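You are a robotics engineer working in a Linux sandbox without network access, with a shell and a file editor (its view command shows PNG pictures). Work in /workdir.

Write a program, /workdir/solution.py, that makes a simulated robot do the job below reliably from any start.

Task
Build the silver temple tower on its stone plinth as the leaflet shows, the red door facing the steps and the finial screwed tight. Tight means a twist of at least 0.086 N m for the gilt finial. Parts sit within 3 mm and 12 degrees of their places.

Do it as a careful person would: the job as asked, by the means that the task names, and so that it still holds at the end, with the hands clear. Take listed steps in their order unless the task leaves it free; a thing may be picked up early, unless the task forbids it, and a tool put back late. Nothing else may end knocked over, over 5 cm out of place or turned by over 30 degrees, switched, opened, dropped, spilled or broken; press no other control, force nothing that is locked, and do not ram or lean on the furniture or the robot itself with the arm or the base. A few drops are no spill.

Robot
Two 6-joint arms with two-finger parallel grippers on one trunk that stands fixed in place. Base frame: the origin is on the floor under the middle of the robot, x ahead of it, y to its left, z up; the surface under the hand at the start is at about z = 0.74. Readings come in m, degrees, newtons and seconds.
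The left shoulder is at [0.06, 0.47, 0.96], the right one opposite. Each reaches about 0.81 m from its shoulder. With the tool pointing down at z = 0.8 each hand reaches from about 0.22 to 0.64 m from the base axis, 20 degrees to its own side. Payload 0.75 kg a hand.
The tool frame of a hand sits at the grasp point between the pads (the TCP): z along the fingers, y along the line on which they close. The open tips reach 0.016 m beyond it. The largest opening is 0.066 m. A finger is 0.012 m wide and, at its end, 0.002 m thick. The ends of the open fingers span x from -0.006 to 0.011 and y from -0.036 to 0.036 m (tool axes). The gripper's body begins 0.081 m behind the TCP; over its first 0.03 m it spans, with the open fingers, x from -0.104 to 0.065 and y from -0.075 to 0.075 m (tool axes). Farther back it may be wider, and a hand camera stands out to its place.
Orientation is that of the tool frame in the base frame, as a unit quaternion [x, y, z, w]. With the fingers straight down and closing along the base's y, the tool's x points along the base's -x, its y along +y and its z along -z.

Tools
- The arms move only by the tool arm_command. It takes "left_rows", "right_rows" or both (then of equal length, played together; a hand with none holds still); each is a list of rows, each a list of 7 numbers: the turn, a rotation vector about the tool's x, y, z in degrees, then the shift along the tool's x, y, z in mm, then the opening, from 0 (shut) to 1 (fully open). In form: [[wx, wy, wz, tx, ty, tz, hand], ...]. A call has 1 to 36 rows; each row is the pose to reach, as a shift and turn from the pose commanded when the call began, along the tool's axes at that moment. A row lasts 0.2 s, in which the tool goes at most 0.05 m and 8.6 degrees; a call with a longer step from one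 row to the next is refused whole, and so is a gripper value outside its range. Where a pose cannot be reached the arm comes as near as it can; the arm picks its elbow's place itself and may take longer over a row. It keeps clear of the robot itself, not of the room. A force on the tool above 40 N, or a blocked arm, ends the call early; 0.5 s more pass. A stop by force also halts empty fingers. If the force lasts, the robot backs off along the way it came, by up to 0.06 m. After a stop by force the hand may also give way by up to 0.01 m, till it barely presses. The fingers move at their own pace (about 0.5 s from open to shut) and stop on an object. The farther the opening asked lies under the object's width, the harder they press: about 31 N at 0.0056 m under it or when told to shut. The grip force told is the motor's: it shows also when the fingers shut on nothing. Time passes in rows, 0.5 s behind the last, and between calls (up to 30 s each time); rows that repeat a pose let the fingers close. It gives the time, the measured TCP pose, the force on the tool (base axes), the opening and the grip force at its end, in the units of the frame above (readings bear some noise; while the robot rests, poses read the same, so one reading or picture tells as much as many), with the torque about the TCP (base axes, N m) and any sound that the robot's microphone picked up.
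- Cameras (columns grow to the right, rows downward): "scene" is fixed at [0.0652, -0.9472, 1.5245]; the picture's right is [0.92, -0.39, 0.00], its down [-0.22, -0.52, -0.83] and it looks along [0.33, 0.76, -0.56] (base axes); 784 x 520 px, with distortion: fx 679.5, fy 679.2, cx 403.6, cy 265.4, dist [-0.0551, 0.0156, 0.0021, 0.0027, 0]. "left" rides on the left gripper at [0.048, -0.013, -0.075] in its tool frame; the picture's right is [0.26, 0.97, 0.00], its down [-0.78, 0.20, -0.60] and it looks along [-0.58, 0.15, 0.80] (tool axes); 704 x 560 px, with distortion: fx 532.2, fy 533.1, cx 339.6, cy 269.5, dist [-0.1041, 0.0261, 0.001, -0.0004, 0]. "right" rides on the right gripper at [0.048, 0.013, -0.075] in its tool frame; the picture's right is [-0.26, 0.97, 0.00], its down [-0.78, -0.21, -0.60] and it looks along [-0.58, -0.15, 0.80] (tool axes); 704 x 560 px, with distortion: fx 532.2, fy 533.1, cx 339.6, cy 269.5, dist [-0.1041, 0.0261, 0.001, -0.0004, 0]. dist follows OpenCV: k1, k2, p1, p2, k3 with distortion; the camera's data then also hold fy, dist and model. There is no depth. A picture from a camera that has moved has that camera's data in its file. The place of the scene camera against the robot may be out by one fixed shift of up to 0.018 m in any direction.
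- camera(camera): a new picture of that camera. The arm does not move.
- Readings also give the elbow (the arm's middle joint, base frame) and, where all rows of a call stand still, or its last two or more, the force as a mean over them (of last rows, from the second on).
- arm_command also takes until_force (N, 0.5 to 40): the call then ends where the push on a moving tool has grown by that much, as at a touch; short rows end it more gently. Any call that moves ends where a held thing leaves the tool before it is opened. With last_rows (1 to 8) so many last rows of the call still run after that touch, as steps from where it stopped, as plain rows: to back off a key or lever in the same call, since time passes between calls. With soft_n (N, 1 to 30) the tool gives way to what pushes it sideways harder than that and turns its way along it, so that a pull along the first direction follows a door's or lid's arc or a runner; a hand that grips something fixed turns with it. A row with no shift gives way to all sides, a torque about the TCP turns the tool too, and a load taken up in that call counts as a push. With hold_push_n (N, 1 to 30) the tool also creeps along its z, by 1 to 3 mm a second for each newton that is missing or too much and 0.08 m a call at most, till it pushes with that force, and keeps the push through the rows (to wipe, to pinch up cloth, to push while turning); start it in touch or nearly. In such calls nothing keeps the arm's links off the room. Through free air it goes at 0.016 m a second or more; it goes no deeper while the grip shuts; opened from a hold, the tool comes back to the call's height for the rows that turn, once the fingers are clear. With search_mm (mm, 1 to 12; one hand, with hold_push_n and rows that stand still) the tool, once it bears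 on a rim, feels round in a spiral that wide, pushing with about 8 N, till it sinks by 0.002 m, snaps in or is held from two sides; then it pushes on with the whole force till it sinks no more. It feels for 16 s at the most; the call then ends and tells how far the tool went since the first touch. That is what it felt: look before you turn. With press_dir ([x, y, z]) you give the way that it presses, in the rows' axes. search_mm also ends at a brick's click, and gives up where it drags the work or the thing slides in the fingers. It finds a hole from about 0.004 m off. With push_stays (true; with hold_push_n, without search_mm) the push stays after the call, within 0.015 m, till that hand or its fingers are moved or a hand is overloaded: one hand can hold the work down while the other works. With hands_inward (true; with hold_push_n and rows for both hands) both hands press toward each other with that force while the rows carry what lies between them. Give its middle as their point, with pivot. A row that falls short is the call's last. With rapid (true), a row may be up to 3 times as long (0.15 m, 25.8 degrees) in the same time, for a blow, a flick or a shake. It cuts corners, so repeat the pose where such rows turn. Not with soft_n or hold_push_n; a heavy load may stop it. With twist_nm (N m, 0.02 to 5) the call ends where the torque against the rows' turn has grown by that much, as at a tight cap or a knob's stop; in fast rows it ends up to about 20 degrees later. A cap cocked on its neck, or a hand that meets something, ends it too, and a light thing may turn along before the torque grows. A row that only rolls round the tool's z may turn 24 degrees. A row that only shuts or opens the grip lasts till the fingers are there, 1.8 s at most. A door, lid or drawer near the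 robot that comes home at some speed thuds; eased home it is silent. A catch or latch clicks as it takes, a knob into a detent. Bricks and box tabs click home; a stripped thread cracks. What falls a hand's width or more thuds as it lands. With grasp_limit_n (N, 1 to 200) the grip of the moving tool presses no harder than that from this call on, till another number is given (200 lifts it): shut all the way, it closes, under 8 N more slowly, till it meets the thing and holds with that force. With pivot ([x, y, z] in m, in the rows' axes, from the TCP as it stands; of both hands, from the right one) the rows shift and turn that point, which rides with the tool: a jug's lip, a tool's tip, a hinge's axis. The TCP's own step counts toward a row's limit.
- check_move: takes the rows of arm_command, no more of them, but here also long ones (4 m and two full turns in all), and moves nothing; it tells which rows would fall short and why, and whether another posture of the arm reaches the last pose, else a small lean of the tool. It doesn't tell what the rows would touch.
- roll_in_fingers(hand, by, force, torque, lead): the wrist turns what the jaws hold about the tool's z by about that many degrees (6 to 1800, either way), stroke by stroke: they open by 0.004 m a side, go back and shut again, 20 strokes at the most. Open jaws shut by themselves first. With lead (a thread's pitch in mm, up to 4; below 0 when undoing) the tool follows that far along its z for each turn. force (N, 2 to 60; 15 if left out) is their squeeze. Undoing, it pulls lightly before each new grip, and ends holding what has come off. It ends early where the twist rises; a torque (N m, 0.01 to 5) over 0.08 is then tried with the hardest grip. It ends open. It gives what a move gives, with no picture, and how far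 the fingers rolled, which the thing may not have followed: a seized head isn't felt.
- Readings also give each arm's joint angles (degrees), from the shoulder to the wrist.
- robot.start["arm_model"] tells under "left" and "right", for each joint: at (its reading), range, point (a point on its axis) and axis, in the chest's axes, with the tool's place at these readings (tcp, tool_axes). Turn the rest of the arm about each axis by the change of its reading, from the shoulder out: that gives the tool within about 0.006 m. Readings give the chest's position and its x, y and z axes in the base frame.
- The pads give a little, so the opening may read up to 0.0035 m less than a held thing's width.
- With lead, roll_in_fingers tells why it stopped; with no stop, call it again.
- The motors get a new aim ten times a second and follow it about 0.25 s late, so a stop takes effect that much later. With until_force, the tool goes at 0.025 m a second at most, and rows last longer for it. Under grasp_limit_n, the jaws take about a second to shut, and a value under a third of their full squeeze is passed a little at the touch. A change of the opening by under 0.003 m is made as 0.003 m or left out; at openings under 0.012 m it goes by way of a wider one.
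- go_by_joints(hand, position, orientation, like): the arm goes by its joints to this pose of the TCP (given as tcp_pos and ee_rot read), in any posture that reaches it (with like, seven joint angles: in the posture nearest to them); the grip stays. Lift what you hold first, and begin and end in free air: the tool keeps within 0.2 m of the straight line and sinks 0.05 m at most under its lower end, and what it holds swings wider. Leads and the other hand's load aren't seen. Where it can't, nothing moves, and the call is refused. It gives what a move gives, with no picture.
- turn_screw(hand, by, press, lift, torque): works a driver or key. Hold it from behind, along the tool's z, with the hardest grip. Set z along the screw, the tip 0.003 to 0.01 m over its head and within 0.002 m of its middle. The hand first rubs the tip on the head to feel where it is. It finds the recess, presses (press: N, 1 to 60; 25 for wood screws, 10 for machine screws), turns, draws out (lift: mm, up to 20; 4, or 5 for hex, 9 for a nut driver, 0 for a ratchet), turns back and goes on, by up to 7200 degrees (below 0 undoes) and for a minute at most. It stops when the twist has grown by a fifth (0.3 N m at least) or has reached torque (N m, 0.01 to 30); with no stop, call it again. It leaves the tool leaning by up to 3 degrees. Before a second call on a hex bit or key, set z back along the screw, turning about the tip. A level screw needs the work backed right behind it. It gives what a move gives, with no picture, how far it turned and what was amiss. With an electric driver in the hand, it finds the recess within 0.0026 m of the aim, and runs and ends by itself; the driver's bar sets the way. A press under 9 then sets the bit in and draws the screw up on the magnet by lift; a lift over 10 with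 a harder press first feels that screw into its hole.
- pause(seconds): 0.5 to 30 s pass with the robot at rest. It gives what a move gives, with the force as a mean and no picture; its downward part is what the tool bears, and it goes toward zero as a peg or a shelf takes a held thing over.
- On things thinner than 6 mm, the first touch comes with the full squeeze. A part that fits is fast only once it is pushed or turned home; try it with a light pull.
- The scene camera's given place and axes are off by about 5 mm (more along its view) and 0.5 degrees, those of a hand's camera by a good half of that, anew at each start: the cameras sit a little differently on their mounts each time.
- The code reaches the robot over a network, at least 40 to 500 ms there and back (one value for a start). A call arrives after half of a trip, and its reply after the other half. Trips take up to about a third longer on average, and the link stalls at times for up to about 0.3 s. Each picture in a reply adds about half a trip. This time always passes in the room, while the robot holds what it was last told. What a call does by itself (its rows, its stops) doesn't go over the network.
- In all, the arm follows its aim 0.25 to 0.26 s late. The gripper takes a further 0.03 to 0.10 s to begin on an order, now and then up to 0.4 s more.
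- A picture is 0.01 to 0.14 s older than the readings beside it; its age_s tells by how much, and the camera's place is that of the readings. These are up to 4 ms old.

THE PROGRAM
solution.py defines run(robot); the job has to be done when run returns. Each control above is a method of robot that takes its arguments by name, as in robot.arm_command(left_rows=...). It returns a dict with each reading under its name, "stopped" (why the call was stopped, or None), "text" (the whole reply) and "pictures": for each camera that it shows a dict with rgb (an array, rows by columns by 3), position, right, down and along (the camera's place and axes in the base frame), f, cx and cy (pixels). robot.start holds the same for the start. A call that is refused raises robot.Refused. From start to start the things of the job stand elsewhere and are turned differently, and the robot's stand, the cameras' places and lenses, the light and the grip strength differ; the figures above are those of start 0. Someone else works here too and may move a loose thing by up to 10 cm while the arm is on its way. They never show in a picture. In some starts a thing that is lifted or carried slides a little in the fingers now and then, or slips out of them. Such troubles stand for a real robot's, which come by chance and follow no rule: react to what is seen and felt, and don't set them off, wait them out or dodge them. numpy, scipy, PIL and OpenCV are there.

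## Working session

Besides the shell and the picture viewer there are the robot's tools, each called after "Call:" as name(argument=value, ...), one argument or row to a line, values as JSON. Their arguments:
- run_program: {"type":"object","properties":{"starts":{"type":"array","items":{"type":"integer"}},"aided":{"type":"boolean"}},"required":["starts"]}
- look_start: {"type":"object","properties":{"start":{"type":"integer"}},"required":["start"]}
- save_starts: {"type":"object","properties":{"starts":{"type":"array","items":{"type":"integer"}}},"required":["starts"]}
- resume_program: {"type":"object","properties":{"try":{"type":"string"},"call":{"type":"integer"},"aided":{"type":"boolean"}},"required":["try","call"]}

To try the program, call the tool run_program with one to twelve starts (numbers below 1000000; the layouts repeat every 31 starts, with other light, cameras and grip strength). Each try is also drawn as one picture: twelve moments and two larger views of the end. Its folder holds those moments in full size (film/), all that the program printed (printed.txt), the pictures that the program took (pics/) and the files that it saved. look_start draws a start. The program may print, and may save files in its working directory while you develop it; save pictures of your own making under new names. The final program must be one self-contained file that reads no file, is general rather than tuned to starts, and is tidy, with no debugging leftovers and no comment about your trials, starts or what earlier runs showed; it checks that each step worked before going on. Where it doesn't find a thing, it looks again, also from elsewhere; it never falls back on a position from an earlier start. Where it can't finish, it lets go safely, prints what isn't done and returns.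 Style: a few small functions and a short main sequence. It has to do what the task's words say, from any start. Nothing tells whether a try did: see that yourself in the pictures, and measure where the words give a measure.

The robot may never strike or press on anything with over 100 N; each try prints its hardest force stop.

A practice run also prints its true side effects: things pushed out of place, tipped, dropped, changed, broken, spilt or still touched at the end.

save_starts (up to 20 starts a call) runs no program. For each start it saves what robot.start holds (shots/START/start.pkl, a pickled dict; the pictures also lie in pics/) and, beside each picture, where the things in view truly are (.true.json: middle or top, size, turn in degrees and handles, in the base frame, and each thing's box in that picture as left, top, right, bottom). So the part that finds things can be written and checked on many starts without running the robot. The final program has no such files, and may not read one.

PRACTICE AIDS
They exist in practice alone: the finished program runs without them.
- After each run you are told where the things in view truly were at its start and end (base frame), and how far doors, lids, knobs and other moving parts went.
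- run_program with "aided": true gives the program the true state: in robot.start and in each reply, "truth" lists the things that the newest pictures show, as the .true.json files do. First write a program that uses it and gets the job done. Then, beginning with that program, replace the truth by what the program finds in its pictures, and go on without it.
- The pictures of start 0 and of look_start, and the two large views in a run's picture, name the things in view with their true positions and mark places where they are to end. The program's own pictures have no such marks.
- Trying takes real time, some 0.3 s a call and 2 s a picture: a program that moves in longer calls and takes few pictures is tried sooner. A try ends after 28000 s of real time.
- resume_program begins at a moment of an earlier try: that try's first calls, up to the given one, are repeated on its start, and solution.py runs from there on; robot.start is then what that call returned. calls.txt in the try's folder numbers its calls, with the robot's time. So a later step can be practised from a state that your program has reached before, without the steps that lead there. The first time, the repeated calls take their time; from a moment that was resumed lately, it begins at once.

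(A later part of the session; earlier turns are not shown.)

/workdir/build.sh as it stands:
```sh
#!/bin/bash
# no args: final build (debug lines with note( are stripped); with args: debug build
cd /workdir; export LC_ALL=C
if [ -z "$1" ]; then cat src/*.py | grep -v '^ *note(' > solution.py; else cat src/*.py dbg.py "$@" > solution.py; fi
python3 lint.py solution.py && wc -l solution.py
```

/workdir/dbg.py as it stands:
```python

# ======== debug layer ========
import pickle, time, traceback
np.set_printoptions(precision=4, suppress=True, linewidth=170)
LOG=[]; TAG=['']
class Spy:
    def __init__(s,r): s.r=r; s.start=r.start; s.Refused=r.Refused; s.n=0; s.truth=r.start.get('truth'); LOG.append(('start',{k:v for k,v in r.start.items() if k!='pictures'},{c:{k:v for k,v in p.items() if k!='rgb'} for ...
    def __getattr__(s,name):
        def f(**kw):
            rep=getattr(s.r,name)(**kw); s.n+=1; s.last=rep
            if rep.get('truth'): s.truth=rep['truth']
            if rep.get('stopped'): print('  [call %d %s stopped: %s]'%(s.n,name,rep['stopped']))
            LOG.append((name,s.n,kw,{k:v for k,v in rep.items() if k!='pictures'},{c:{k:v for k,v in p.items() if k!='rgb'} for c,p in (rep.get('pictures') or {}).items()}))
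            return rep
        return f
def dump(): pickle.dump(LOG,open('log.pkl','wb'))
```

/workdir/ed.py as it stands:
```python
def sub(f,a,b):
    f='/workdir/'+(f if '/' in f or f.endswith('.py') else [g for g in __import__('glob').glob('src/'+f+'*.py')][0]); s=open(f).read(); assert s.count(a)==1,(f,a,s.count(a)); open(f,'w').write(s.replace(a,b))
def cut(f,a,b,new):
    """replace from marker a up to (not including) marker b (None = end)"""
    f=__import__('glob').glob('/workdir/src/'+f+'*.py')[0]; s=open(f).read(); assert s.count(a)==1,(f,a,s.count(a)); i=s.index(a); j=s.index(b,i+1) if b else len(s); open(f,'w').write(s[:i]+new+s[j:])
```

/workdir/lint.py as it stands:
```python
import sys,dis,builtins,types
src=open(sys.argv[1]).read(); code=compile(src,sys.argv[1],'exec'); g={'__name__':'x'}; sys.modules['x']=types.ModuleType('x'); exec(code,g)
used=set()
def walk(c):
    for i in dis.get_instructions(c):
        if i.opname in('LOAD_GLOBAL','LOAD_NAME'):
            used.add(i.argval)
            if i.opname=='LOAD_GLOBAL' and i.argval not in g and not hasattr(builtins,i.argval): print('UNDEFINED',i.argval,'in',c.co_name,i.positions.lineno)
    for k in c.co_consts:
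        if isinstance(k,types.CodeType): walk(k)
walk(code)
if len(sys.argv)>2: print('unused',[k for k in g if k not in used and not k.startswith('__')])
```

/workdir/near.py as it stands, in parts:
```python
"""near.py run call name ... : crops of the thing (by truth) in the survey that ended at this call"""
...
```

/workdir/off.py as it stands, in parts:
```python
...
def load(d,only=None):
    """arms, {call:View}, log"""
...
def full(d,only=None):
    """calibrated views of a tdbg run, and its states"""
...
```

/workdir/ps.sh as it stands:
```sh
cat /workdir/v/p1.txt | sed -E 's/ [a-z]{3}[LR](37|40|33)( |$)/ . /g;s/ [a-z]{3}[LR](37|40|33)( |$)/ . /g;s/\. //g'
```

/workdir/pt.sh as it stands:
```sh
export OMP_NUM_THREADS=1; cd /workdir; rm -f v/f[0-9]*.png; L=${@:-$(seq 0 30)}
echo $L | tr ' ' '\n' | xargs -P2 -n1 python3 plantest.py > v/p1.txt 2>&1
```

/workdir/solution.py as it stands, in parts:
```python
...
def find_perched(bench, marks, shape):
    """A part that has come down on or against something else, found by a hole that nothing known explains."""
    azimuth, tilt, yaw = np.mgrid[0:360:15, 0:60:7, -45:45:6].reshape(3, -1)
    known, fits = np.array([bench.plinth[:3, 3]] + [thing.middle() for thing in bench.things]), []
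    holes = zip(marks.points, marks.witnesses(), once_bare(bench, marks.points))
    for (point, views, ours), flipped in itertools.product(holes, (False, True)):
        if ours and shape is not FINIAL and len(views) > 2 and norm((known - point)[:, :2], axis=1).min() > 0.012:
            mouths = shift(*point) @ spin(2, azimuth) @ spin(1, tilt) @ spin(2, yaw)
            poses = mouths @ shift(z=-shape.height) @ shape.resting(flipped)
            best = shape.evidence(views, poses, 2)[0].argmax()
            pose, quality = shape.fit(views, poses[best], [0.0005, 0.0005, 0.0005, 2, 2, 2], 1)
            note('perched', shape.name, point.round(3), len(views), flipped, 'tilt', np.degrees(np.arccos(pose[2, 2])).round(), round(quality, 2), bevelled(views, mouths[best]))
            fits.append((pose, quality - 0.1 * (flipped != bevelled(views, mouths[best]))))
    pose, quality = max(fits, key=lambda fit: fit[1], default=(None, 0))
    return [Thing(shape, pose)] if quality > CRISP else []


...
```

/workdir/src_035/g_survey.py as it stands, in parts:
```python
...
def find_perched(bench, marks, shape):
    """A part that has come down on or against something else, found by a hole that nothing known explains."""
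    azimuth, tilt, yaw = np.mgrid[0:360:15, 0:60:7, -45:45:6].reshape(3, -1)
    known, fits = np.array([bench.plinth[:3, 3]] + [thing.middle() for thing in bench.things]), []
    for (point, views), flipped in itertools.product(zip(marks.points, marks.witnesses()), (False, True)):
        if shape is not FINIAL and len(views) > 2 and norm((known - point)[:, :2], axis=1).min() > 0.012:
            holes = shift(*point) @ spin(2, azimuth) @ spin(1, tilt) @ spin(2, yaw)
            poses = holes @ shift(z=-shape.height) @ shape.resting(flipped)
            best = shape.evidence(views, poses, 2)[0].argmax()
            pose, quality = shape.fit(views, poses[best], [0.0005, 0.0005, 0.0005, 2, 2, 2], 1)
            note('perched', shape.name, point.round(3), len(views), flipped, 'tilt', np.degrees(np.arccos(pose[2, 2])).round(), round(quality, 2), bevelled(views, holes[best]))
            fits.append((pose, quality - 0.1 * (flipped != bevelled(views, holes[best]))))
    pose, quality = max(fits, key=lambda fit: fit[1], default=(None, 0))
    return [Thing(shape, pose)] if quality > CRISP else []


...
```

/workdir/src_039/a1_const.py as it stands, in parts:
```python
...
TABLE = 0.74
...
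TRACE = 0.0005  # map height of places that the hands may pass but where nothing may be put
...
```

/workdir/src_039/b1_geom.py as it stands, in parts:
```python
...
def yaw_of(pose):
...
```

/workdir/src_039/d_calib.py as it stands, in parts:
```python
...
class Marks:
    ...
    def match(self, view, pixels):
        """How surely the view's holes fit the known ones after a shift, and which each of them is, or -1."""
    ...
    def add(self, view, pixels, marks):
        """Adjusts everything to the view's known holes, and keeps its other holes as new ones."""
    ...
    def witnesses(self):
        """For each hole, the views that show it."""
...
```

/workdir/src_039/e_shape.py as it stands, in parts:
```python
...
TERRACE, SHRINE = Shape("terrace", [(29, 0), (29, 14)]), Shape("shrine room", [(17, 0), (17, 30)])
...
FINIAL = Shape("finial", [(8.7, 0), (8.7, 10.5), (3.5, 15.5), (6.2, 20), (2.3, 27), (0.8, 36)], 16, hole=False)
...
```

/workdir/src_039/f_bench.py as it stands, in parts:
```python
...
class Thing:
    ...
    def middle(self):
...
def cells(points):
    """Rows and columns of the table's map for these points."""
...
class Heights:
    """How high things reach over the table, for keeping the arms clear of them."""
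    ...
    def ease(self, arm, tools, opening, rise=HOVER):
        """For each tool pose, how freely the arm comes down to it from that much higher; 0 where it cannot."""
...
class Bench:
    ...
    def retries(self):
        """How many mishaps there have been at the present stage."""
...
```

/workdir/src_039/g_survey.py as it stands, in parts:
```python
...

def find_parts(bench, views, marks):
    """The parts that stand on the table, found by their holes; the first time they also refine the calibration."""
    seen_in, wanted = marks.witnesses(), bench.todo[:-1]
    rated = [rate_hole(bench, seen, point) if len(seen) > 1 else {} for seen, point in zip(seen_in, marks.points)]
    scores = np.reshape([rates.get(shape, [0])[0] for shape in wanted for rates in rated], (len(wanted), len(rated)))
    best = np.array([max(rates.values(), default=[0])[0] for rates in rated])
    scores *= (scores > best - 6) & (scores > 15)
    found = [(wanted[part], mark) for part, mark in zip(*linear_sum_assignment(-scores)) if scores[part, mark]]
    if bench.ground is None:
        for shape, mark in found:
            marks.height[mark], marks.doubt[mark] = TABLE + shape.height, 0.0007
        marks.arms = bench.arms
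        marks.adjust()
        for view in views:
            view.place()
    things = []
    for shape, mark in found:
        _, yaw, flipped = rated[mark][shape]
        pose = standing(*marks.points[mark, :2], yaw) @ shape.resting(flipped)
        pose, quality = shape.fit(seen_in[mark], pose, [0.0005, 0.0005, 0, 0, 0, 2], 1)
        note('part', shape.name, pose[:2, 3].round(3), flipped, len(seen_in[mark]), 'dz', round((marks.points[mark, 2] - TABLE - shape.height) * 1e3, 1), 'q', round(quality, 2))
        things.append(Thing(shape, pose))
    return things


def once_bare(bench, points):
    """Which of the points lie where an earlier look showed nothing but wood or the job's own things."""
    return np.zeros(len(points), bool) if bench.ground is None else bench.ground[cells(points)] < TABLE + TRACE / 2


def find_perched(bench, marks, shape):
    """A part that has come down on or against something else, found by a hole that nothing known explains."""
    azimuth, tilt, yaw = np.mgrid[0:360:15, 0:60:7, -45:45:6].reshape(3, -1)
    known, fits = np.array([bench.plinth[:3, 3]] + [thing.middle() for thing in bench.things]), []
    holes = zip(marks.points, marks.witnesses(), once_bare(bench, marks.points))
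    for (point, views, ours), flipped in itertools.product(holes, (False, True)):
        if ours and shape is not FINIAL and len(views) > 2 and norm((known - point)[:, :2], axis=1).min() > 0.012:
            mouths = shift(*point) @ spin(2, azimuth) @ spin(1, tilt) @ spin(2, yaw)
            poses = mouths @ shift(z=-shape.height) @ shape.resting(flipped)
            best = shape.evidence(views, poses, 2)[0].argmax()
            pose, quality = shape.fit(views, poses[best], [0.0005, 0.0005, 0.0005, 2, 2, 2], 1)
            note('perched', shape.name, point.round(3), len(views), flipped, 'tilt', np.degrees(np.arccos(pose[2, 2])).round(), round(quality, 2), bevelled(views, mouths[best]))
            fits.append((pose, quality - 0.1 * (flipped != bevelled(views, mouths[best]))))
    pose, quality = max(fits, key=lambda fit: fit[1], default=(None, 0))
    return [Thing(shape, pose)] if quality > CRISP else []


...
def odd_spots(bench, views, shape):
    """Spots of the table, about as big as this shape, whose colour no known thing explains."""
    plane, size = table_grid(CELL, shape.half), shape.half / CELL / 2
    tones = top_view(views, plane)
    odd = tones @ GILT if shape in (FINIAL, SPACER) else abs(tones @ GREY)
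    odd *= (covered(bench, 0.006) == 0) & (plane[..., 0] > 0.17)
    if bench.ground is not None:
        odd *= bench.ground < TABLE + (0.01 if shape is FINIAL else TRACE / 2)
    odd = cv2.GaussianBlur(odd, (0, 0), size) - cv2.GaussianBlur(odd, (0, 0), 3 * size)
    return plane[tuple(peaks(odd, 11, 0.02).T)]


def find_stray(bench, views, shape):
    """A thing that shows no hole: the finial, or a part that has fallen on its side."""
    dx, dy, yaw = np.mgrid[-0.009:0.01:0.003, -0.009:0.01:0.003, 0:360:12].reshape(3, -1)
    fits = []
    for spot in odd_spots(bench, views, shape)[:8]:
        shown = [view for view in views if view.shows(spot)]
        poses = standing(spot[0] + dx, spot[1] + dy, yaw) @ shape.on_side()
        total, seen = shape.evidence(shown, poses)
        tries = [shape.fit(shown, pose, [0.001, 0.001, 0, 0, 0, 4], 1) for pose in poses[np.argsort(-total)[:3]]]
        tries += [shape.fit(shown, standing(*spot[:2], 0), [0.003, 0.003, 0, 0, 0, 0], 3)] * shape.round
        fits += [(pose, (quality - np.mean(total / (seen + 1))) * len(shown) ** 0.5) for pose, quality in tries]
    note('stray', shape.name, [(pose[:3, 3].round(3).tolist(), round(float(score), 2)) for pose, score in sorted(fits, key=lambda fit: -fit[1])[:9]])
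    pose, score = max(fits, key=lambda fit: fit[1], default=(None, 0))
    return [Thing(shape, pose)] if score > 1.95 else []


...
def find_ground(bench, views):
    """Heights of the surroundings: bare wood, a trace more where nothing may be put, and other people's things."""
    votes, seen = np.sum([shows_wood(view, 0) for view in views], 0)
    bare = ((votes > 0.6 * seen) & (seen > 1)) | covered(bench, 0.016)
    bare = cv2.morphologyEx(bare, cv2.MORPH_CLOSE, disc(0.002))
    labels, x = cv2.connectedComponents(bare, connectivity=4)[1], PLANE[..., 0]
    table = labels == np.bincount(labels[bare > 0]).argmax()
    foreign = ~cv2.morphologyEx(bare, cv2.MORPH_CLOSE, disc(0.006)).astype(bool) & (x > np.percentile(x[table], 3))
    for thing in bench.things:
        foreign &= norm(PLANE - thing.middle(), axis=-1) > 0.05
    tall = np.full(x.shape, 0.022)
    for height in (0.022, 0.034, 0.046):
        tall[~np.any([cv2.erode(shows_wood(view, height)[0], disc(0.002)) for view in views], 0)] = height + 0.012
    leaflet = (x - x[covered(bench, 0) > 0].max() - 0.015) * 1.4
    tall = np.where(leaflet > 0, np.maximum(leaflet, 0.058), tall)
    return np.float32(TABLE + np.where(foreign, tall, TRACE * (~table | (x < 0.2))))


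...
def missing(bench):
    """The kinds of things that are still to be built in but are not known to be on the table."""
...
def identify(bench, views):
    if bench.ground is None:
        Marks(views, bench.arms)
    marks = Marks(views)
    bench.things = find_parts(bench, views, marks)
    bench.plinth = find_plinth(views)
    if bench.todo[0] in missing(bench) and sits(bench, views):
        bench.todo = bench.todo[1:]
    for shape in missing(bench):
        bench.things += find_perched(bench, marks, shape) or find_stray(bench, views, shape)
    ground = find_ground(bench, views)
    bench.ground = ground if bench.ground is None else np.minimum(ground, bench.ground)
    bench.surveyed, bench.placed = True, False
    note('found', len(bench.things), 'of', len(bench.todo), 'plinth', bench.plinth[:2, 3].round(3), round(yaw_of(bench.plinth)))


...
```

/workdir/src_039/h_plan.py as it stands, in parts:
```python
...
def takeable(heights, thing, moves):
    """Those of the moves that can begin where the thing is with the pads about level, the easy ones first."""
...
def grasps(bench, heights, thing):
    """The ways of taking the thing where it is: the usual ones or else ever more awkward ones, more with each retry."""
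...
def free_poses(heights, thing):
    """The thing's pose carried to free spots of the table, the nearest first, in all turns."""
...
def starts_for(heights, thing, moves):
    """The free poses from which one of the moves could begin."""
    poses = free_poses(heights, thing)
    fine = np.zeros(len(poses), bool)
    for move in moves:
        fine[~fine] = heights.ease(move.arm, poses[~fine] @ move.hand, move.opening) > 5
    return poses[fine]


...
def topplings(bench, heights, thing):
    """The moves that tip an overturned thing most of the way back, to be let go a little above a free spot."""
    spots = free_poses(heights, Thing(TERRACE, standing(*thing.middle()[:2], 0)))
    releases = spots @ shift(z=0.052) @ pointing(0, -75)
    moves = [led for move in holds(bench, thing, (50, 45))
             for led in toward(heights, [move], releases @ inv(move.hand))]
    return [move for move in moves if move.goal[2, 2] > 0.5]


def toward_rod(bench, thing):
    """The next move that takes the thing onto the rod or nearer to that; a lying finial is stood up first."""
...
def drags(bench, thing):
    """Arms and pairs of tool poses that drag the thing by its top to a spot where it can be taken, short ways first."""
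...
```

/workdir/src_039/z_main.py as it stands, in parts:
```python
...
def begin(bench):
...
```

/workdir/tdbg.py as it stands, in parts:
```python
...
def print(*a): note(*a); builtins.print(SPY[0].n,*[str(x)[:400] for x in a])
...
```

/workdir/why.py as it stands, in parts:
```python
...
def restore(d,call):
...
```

```bash
cd /workdir && python3 - <<'E'
import glob,re,numpy as np
R=[]
for f in sorted(glob.glob('runs/03[0-4]_*/notes.txt')+glob.glob('runs/039*/notes.txt')+glob.glob('runs/029*/notes.txt')):
    first=None
    for l in open(f):
        m=re.match(r' *(\d+) part (.*) \[ *(\S+) +(\S+) *\] (\w+) (\d+) dz (\S+) q (\S+)',l)
        if m:
            first=first or m[1]; R.append((f[5:17],int(m[1]),m[1]==first,m[2],float(m[3]),float(m[4]),m[5],int(m[6]),float(m[7]),float(m[8])))
print(len(R)); seen=set()
for r in sorted(R,key=lambda r:r[9]):
    k=(r[0],r[3],round(r[4],2))
    if (r[9]<.75 or abs(r[8])>2.6) and k not in seen: seen.add(k); print(r)
E
grep -h -c "found" runs/039_start416/notes.txt; cat runs/0{29,30,31,32,33,34,39}_*/notes.txt | grep -E "^ *4[0-9] found" | awk '{print $3}' | sort | uniq -c
cat > w8.py <<'E'
from why import *
d='runs/039_start416'
for c in (1201,1329,437):
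    B=restore(d,c); th=[t for t in B.things if t.shape is SHRINE][0]; H=Heights(B,th); tp=topplings(B,H,th); st=starts_for(H,th,tp); m=toward_rod(B,th)
    print(c,th.pose[:3,3],round(yaw_of(th.pose),1),'tops',len(tp),'takeable',len(takeable(H,th,tp)),'starts',len(st),'goal',m.goal[:3,3],round(yaw_of(m.goal),1),'eases at goal',[H.ease(t.arm,m.goal@t.hand,t.opening)[0].round(1) for t in tp])
E
python3 w8.py 2>&1 | sed 's/np.float64//g' | cut -c1-300
```

```text
3258
('039_start412', 378, False, 'shrine room', 0.312, 0.496, 'True', 3, -6.7, 0.23)
('034_start342', 128, False, 'narrowest roof', 0.569, 0.189, 'False', 7, 0.5, 0.34)
('039_start419', 443, False, 'shrine room', 0.408, 0.494, 'True', 2, -6.5, 0.42)
('034_start349', 107, False, 'medium roof', 0.483, -0.032, 'False', 10, 1.0, 0.43)
('039_start422', 348, False, 'shrine room', 0.342, 0.04, 'True', 10, 3.6, 0.54)
('039_start417', 44, True, 'narrow roof', 0.339, -0.125, 'False', 11, 0.1, 0.72)
('034_start319', 602, False, 'widest roof', 0.296, 0.002, 'True', 12, 6.8, 0.75)
('034_start319', 211, False, 'terrace', 0.326, 0.017, 'True', 11, 4.8, 0.85)
('034_start341', 191, False, 'terrace', 0.355, 0.156, 'False', 9, 5.4, 0.86)
49
     84 13
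1201 [0.5457 0.3553 0.77  ] 56.6 tops 12 takeable 0 starts 1798 goal [0.545 0.355 0.77 ] -159.4 eases at goal [(0.0), (0.0), (0.0), (0.0), (0.0), (0.0), (0.0), (0.0), (0.0), (0.0), (12.0), (0.0)]
1329 [0.5449 0.3546 0.77  ] 56.4 tops 14 takeable 0 starts 2394 goal [0.545 0.355 0.77 ] -159.6 eases at goal [(0.0), (0.0), (0.0), (0.0), (0.0), (0.0), (0.0), (0.0), (0.0), (0.0), (0.0), (0.0), (12.0), (0.0)]
437 [0.2949 0.2304 0.77  ] 30.3 tops 10 takeable 0 starts 1002 goal [0.295 0.23  0.77 ] 30.3 eases at goal [(0.0), (0.0), (0.0), (0.0), (0.0), (0.0), (0.0), (0.0), (12.0), (0.0)]
```

```bash
cd /workdir && python3 - <<'E'
from ed import *
sub('h_',"if move.goal[2, 2] > 0.5]","if move.goal[2, 2] > 0.45]")
sub('h_','''    """The free poses from which one of the moves could begin."""
    poses = free_poses(heights, thing)
''','''    """The free poses, other than its present one, from which one of the moves could begin."""
    poses = free_poses(heights, thing)
    poses = poses[abs(poses - thing.pose).max((1, 2)) > 0.004]
''')
sub('g_','''def once_bare(bench, points):
    """Which of the points lie where an earlier look showed nothing but wood or the job's own things."""
    return np.zeros(len(points), bool) if bench.ground is None else bench.ground[cells(points)] < TABLE + TRACE / 2


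''','')
sub('g_','''def find_parts(''','''def once_bare(bench, points, height=1.5 * TRACE):
    """Whether earlier looks, if there were any, showed nothing of other people's at these points."""
    return bench.ground is None or bench.ground[cells(points)] < TABLE + height


def find_parts(''')
sub('g_',"""    holes = zip(marks.points, marks.witnesses(), once_bare(bench, marks.points))
    for (point, views, ours), flipped in itertools.product(holes, (False, True)):
        if ours and shape is not FINIAL and len(views) > 2 and norm((known - point)[:, :2], axis=1).min() > 0.012:
""","""    for (point, views), flipped in itertools.product(zip(marks.points, marks.witnesses()), (False, True)):
        if once_bare(bench, point) and len(views) > 2 and norm((known - point)[:, :2], axis=1).min() > 0.012:
""")
sub('g_',"""        bench.things += find_perched(bench, marks, shape) or find_stray(bench, views, shape)
""","""        fallen = bench.ground is not None and shape is not FINIAL
        bench.things += fallen and find_perched(bench, marks, shape) or find_stray(bench, views, shape)
""")
sub('g_',"""        things.append(Thing(shape, pose))
""","""        if quality > 0.6 or once_bare(bench, marks.points[mark]):
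            things.append(Thing(shape, pose))
""")
sub('g_',"""    if bench.ground is not None:
        odd *= bench.ground < TABLE + (0.01 if shape is FINIAL else TRACE / 2)
""","""    odd *= once_bare(bench, plane, 0.01) if shape is FINIAL else once_bare(bench, plane)
""")
sub('g_',"TRACE * (~table | (x < 0.2))","TRACE * np.where(table, x < 0.2, 2)")
sub('g_',"if score > 1.95 else","if score > 1.95 - 0.1 * bench.retries() else")
E
sed -n '/^def odd_spots/,/^def survey/p' src/g_survey.py | grep -v "note(" | head -40; grep -n "TRACE" src/*.py | cut -c1-170
cat > g5.py <<'E'
"""g5.py run call retries: first survey (fresh map), then the survey that ended at this call"""
from why import *
d=glob.glob('runs/'+sys.argv[1])[0]; c=int(sys.argv[2]); L=pickle.load(open(d+'/log.pkl','rb')); cams=[l[1] for l in L[1:] if l[0]=='camera' and l[1]<=c]
arms,V,L,S=full(d,only=cams[:18]+cams[-18:]); B=restore(d,cams[17]); g=find_ground(B,[V[k] for k in cams[:18]])
B=restore(d,cams[-18]); B.ground=g; B.mishaps=[len(B.todo)]*int(sys.argv[3]); sol.note=lambda *a: a[0] in('stray','perched') and a[1]!='finial' and print('   ',str(a)[:200]); vs=[V[k] for k in cams[-18:]]
identify(B,vs); print(sys.argv[1],'missing',[s.name for s in missing(B)])
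for th in B.things:
    if th.shape is B.todo[0]:
        print(th.shape.name,th.middle().round(4),'tilt',np.degrees(np.arccos(th.pose[2,2])).round(),'grasps',len(grasps(B,Heights(B,th),th)),'drag',len(list(itertools.islice(drags(B,th),1))))
E
g() { timeout 280 python3 g5.py 039_start$1 $2 $3 > /tmp/g_$1.txt 2>&1; }; (g 412 378 0; g 413 291 4) & (g 419 278 1; g 421 222 1); wait; cat /tmp/g_412.txt /tmp/g_413.txt /tmp/g_419.txt /tmp/g_421.txt | cut -c1-220
```

```text
def odd_spots(bench, views, shape):
    """Spots of the table, about as big as this shape, whose colour no known thing explains."""
    plane, size = table_grid(CELL, shape.half), shape.half / CELL / 2
    tones = top_view(views, plane)
    odd = tones @ GILT if shape in (FINIAL, SPACER) else abs(tones @ GREY)
    odd *= (covered(bench, 0.006) == 0) & (plane[..., 0] > 0.17)
    odd *= once_bare(bench, plane, 0.01) if shape is FINIAL else once_bare(bench, plane)
    odd = cv2.GaussianBlur(odd, (0, 0), size) - cv2.GaussianBlur(odd, (0, 0), 3 * size)
    return plane[tuple(peaks(odd, 11, 0.02).T)]


def find_stray(bench, views, shape):
    """A thing that shows no hole: the finial, or a part that has fallen on its side."""
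    dx, dy, yaw = np.mgrid[-0.009:0.01:0.003, -0.009:0.01:0.003, 0:360:12].reshape(3, -1)
    fits = []
    for spot in odd_spots(bench, views, shape)[:8]:
        shown = [view for view in views if view.shows(spot)]
        poses = standing(spot[0] + dx, spot[1] + dy, yaw) @ shape.on_side()
        total, seen = shape.evidence(shown, poses)
        tries = [shape.fit(shown, pose, [0.001, 0.001, 0, 0, 0, 4], 1) for pose in poses[np.argsort(-total)[:3]]]
        tries += [shape.fit(shown, standing(*spot[:2], 0), [0.003, 0.003, 0, 0, 0, 0], 3)] * shape.round
        fits += [(pose, (quality - np.mean(total / (seen + 1))) * len(shown) ** 0.5) for pose, quality in tries]
    pose, score = max(fits, key=lambda fit: fit[1], default=(None, 0))
    return [Thing(shape, pose)] if score > 1.95 - 0.1 * bench.retries() else []


def survey(bench):
src/a1_const.py:21:TRACE = 0.0005  # map height of places that the hands may pass but where nothing may be put
src/f_bench.py:101:        bare = cv2.morphologyEx(np.uint8(self.ground < TABLE + TRACE / 2), cv2.MORPH_CLOSE, disc(0.014))
src/g_survey.py:67:def once_bare(bench, points, height=1.5 * TRACE):
src/g_survey.py:181:    return np.float32(TABLE + np.where(foreign, tall, TRACE * np.where(table, x < 0.2, 2)))
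src/h_plan.py:84:    return poses[heights.under(body, 0.016).max(1) < TABLE + TRACE / 2]
src/l_plinth.py:42:    free = heights.under(carry(ends, footprint(np.eye(4))), 0.01).max(1) < TABLE + TRACE / 2
    ('stray', 'shrine room', [([0.305, -0.127, 0.757], 3.55), ([0.284, -0.106, 0.757], 3.55), ([0.305, -0.127, 0.757], 3.55), ([0.327, 0.479, 0.757], 1.03), ([0.297, 0.48, 0.757], 1.03), ([0.232, -0.427, 
039_start412 missing ['finial']
shrine room [ 0.2945 -0.1165  0.757 ] tilt 90.0 grasps 12 drag 1
    ('stray', 'shrine room', [([0.649, -0.045, 0.757], 1.59), ([0.619, -0.05, 0.757], 1.59), ([0.619, -0.05, 0.757], 1.59), ([0.673, 0.084, 0.757], 1.15), ([0.646, 0.074, 0.757], 1.04), ([0.67, 0.093, 0.7
039_start413 missing []
shrine room [ 0.6338 -0.0475  0.757 ] tilt 90.0 grasps 14 drag 0
    ('stray', 'shrine room', [([0.369, 0.393, 0.757], 2.26), ([0.352, 0.418, 0.757], 2.26), ([0.352, 0.418, 0.757], 2.26), ([0.406, 0.114, 0.757], 1.12), ([0.426, 0.092, 0.757], 1.12), ([0.422, 0.089, 0.7
039_start419 missing []
shrine room [0.3603 0.4057 0.757 ] tilt 90.0 grasps 10 drag 1
    ('stray', 'shrine room', [([0.209, -0.105, 0.757], 2.37), ([0.18, -0.098, 0.757], 2.37), ([0.208, -0.107, 0.757], 1.49), ([0.258, 0.051, 0.757], 1.18), ([0.257, 0.049, 0.757], 1.12), ([0.228, 0.042, 0
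039_start421 missing []
shrine room [ 0.1943 -0.1012  0.757 ] tilt 90.0 grasps 4 drag 1
```

```bash
cd /workdir && grep -E "found|stray finial" runs/039_start412/notes.txt | cut -c1-110 | head -12; echo; for f in runs/03[2-49]_*/notes.txt; do awk -v f=$f '$2=="found" && $3!=$5 {n++} END{if(n) print f,n}' $f; done | head -20; python3 near.py 039_start412 378 finial && echo ok
```

```text
  44 stray finial [([0.225, 0.003, 0.749], 3.32), ([0.225, 0.003, 0.749], 3.32), ([0.225, 0.003, 0.749], 3.32)
  44 found 13 of 13 plinth [0.347 0.176] 75
 107 stray finial [([0.225, 0.003, 0.749], 3.21), ([0.225, 0.003, 0.749], 3.21), ([0.225, 0.003, 0.749], 3.21)
 107 found 13 of 13 plinth [0.347 0.176] 75
 241 stray finial [([0.27, -0.336, 0.749], 1.52), ([0.31, 0.561, 0.74], 1.5), ([0.275, -0.341, 0.74], 1.5), ([
 241 found 11 of 12 plinth [0.346 0.201] 75
 312 stray finial [([0.274, -0.334, 0.749], 1.57), ([0.279, -0.337, 0.749], 1.54), ([0.29, -0.343, 0.749], 1.5
 312 found 11 of 12 plinth [0.346 0.201] 75
 378 stray finial [([0.284, -0.339, 0.749], 1.49), ([0.293, -0.353, 0.749], 1.46), ([0.31, 0.561, 0.74], 1.45)
 378 found 11 of 12 plinth [0.346 0.201] 75
 433 stray finial [([0.271, -0.336, 0.749], 1.57), ([0.27, -0.337, 0.749], 1.55), ([0.27, -0.336, 0.749], 1.55
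 433 found 11 of 12 plinth [0.346 0.201] 75

runs/033_start354/notes.txt 3
runs/034_start322/notes.txt 6
runs/034_start346/notes.txt 6
runs/039_start412/notes.txt 8
runs/039_start413/notes.txt 6
runs/039_start421/notes.txt 6
runs/039_start423/notes.txt 6
039_start412 gilt finial [0.157, -0.011, 0.749] 25.0 90
ok
```

```bash
cd /workdir && python3 - <<'E'
from ed import *
sub('g_',"if score > 1.95 - 0.1 * bench.retries() else","if score > (1.95 if shape is FINIAL else 1.5) else")
sub('g_',"""        fallen = bench.ground is not None and shape is not FINIAL
        bench.things += fallen and find_perched(bench, marks, shape) or find_stray(bench, views, shape)
""","""        bench.things += find_perched(bench, marks, shape) or find_stray(bench, views, shape)
""")
sub('g_','''found by a hole that nothing known explains."""
''','''found by a hole that nothing known explains."""
    if bench.ground is None or shape is FINIAL:
        return []
''')
sub('a1',"TRACE = 0.0005  # map height of places that the hands may pass but where nothing may be put","TRACE = 0.0005  # map height of wood where nothing may be put; other places that the hands may pass get twice that")
E
./build.sh && awk 'length>120' solution.py; (time bash pt.sh) 2>&1 | grep real; bash ps.sh | cut -c1-150 | sort -n | head -40
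```

```text
1556 solution.py
real	4m28.541s
0 13s relays 3 [[-0.04  0.04] r 0] spaL15* finR15* finR42* finL0
1 14s relays 2 [[-0.02  0.05] r 0] spaL15* finL42* finL0
2 13s relays 3 [[0.01 0.02] l 0] shrL15* finR15* finR42* finL0
3 16s relays 6 [[-0.06 -0.02] r 1] medR15* [[-0.06 -0.02] r 0] shrL15* medR15* spaL15* finL15* finL42* finR0
4 17s relays 7 [[-0.08 -0.06] r 0] widL15* spaL15* medL15* spaL15* spaL15* croR15* finL42* finR0
5 11s relays 2 [[-0.1   0.02] l 0] shrL46* finR42* finL0
6 17s relays 5 [[0  0.04] l 1] spaL15* [[0  0.04] l 0] shrL-20* widL15* spaL15* finL-46* finL0
7 26s relays 10 [[-0.05 -0.02] r 1] widR15* [[-0.05 -0.02] r 0] terL15* shrL15* widL15* spaL15* medL-51s* spaL15* narL15* croL15* finL42* finR0
8 12s relays 3 shrL40* widR15* finL42* finR0
9 22s relays 6 widR15* spaL15* medL15* narR15* finL-18s* finR42* finL0
10 16s relays 2 [[-0.02  0.02] l 0] finR-33s* finR42* finR0
11 21s relays 7 [[-0.1   0.12] l 3] shrL15* [[-0.1   0.12] l 2] widL15* [[-0.1   0.12] l 1] narL15* [[-0.1   0.12] l 0] terR15* shrL15* finL15* finL42
12 17s relays 7 [[-0.08  0.01] l 0] terR15* shrL15* spaL0* widR15* narL0* croR15* finL42* finL0
13 18s relays 7 [[-0.01  0.04] l 0] terR15* widR15* medL15* narR15* spaR15* croR40* finL42* finL0
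14 22s relays 5 [[-0.05  0.05] l 1] medL15* [[-0.05  0.05] l 0] shrL15* spaL36s* narL0* finL42* finL0
15 14s relays 3 [[-0.02  0.01] l 1] spaL15* [[-0.02  0.01] l 0] spaL0* finL-46* finL0
16 19s relays 8 [[-0.08  0.12] l 1] narL15* [[-0.08  0.12] l 0] terR15* shrR15* medR15* spaR-20* narR15* spaR15* finL42* finL0
17 17s relays 6 shrL15* widL15* spaL15* spaR36s* spaL15* finL42* finR0
18 17s relays 7 [[-0.05 -0.02] l 1] spaR15* [[-0.05 -0.02] l 0] shrL15* widR-3* spaL0* narL15* finL15* finL42* finR0
19 14s relays 5 [[-0.02 -0.04] l 1] narR15* [[-0.02 -0.04] l 0] shrL15* narR15* finL15* finL42* finR0
20 13s relays 6 [[0  0.02] l 0] terR15* narR15* narR15* croR15* finL30* finL42* finL0
21 20s relays 4 [[-0.06 -0.09] l 1] narR15* [[-0.06 -0.09] l 0] spaL0* narL-51s* finL-46* finR0
22 17s relays 6 [[-0.05  0.01] l 0] shrR15* spaL15* spaL-20* narR-51s* finR15* finR42* finL0
23 16s relays 3 [[-0.01 -0.02] r 0] spaR-51s* finR15* finR42* finR0
24 19s relays 7 [[0.04 0.04] l 1] narR-20* [[0.04 0.04] l 0] shrL15* widR-18* spaR30* medL-20* spaL15* finL42* finL0
25 19s relays 10 [[-0.04  0.11] l 1] widL15* [[-0.04  0.11] l 0] terR15* shrL15* widR15* spaR30* narR15* spaR15* croR15* finL15* finL-46* finL0
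26 16s relays 7 [[-0.02  0.11] l 0] terR15* shrR15* widR15* narR15* narR15* croR-51s* finL42* finL0
27 19s relays 11 [[-0.16 -0.09] r 1] widR15* [[-0.16 -0.09] r 0] shrL15* widL15* spaR15* medL15* spaL15* narL15* spaL15* narL15* finR30* finR42* finR0
28 9s relays 2 [[-0.01  0.01] l 0] shrL15* finR42* finL0
29 12s relays 3 [[-0.04  0.09] r 1] medL15* [[-0.04  0.09] r 0] shrL15* finR42* finL0
30 14s relays 4 [[-0.1   0.01] l 2] widL15* [[-0.1   0.01] l 1] narL15* [[-0.1   0.01] l 0] finR15* finL42* finL0
```

```bash
cd /workdir && sed -i "s/^DROPS=.*/DROPS={'terrace':1,'shrine room':1,'widest roof':1}/" xd.py && rm -rf src_040 && cp -r src src_040 && ./build.sh tdbg.py xd.py
```

```text
UNDEFINED resumed in run 1621
1639 solution.py
```

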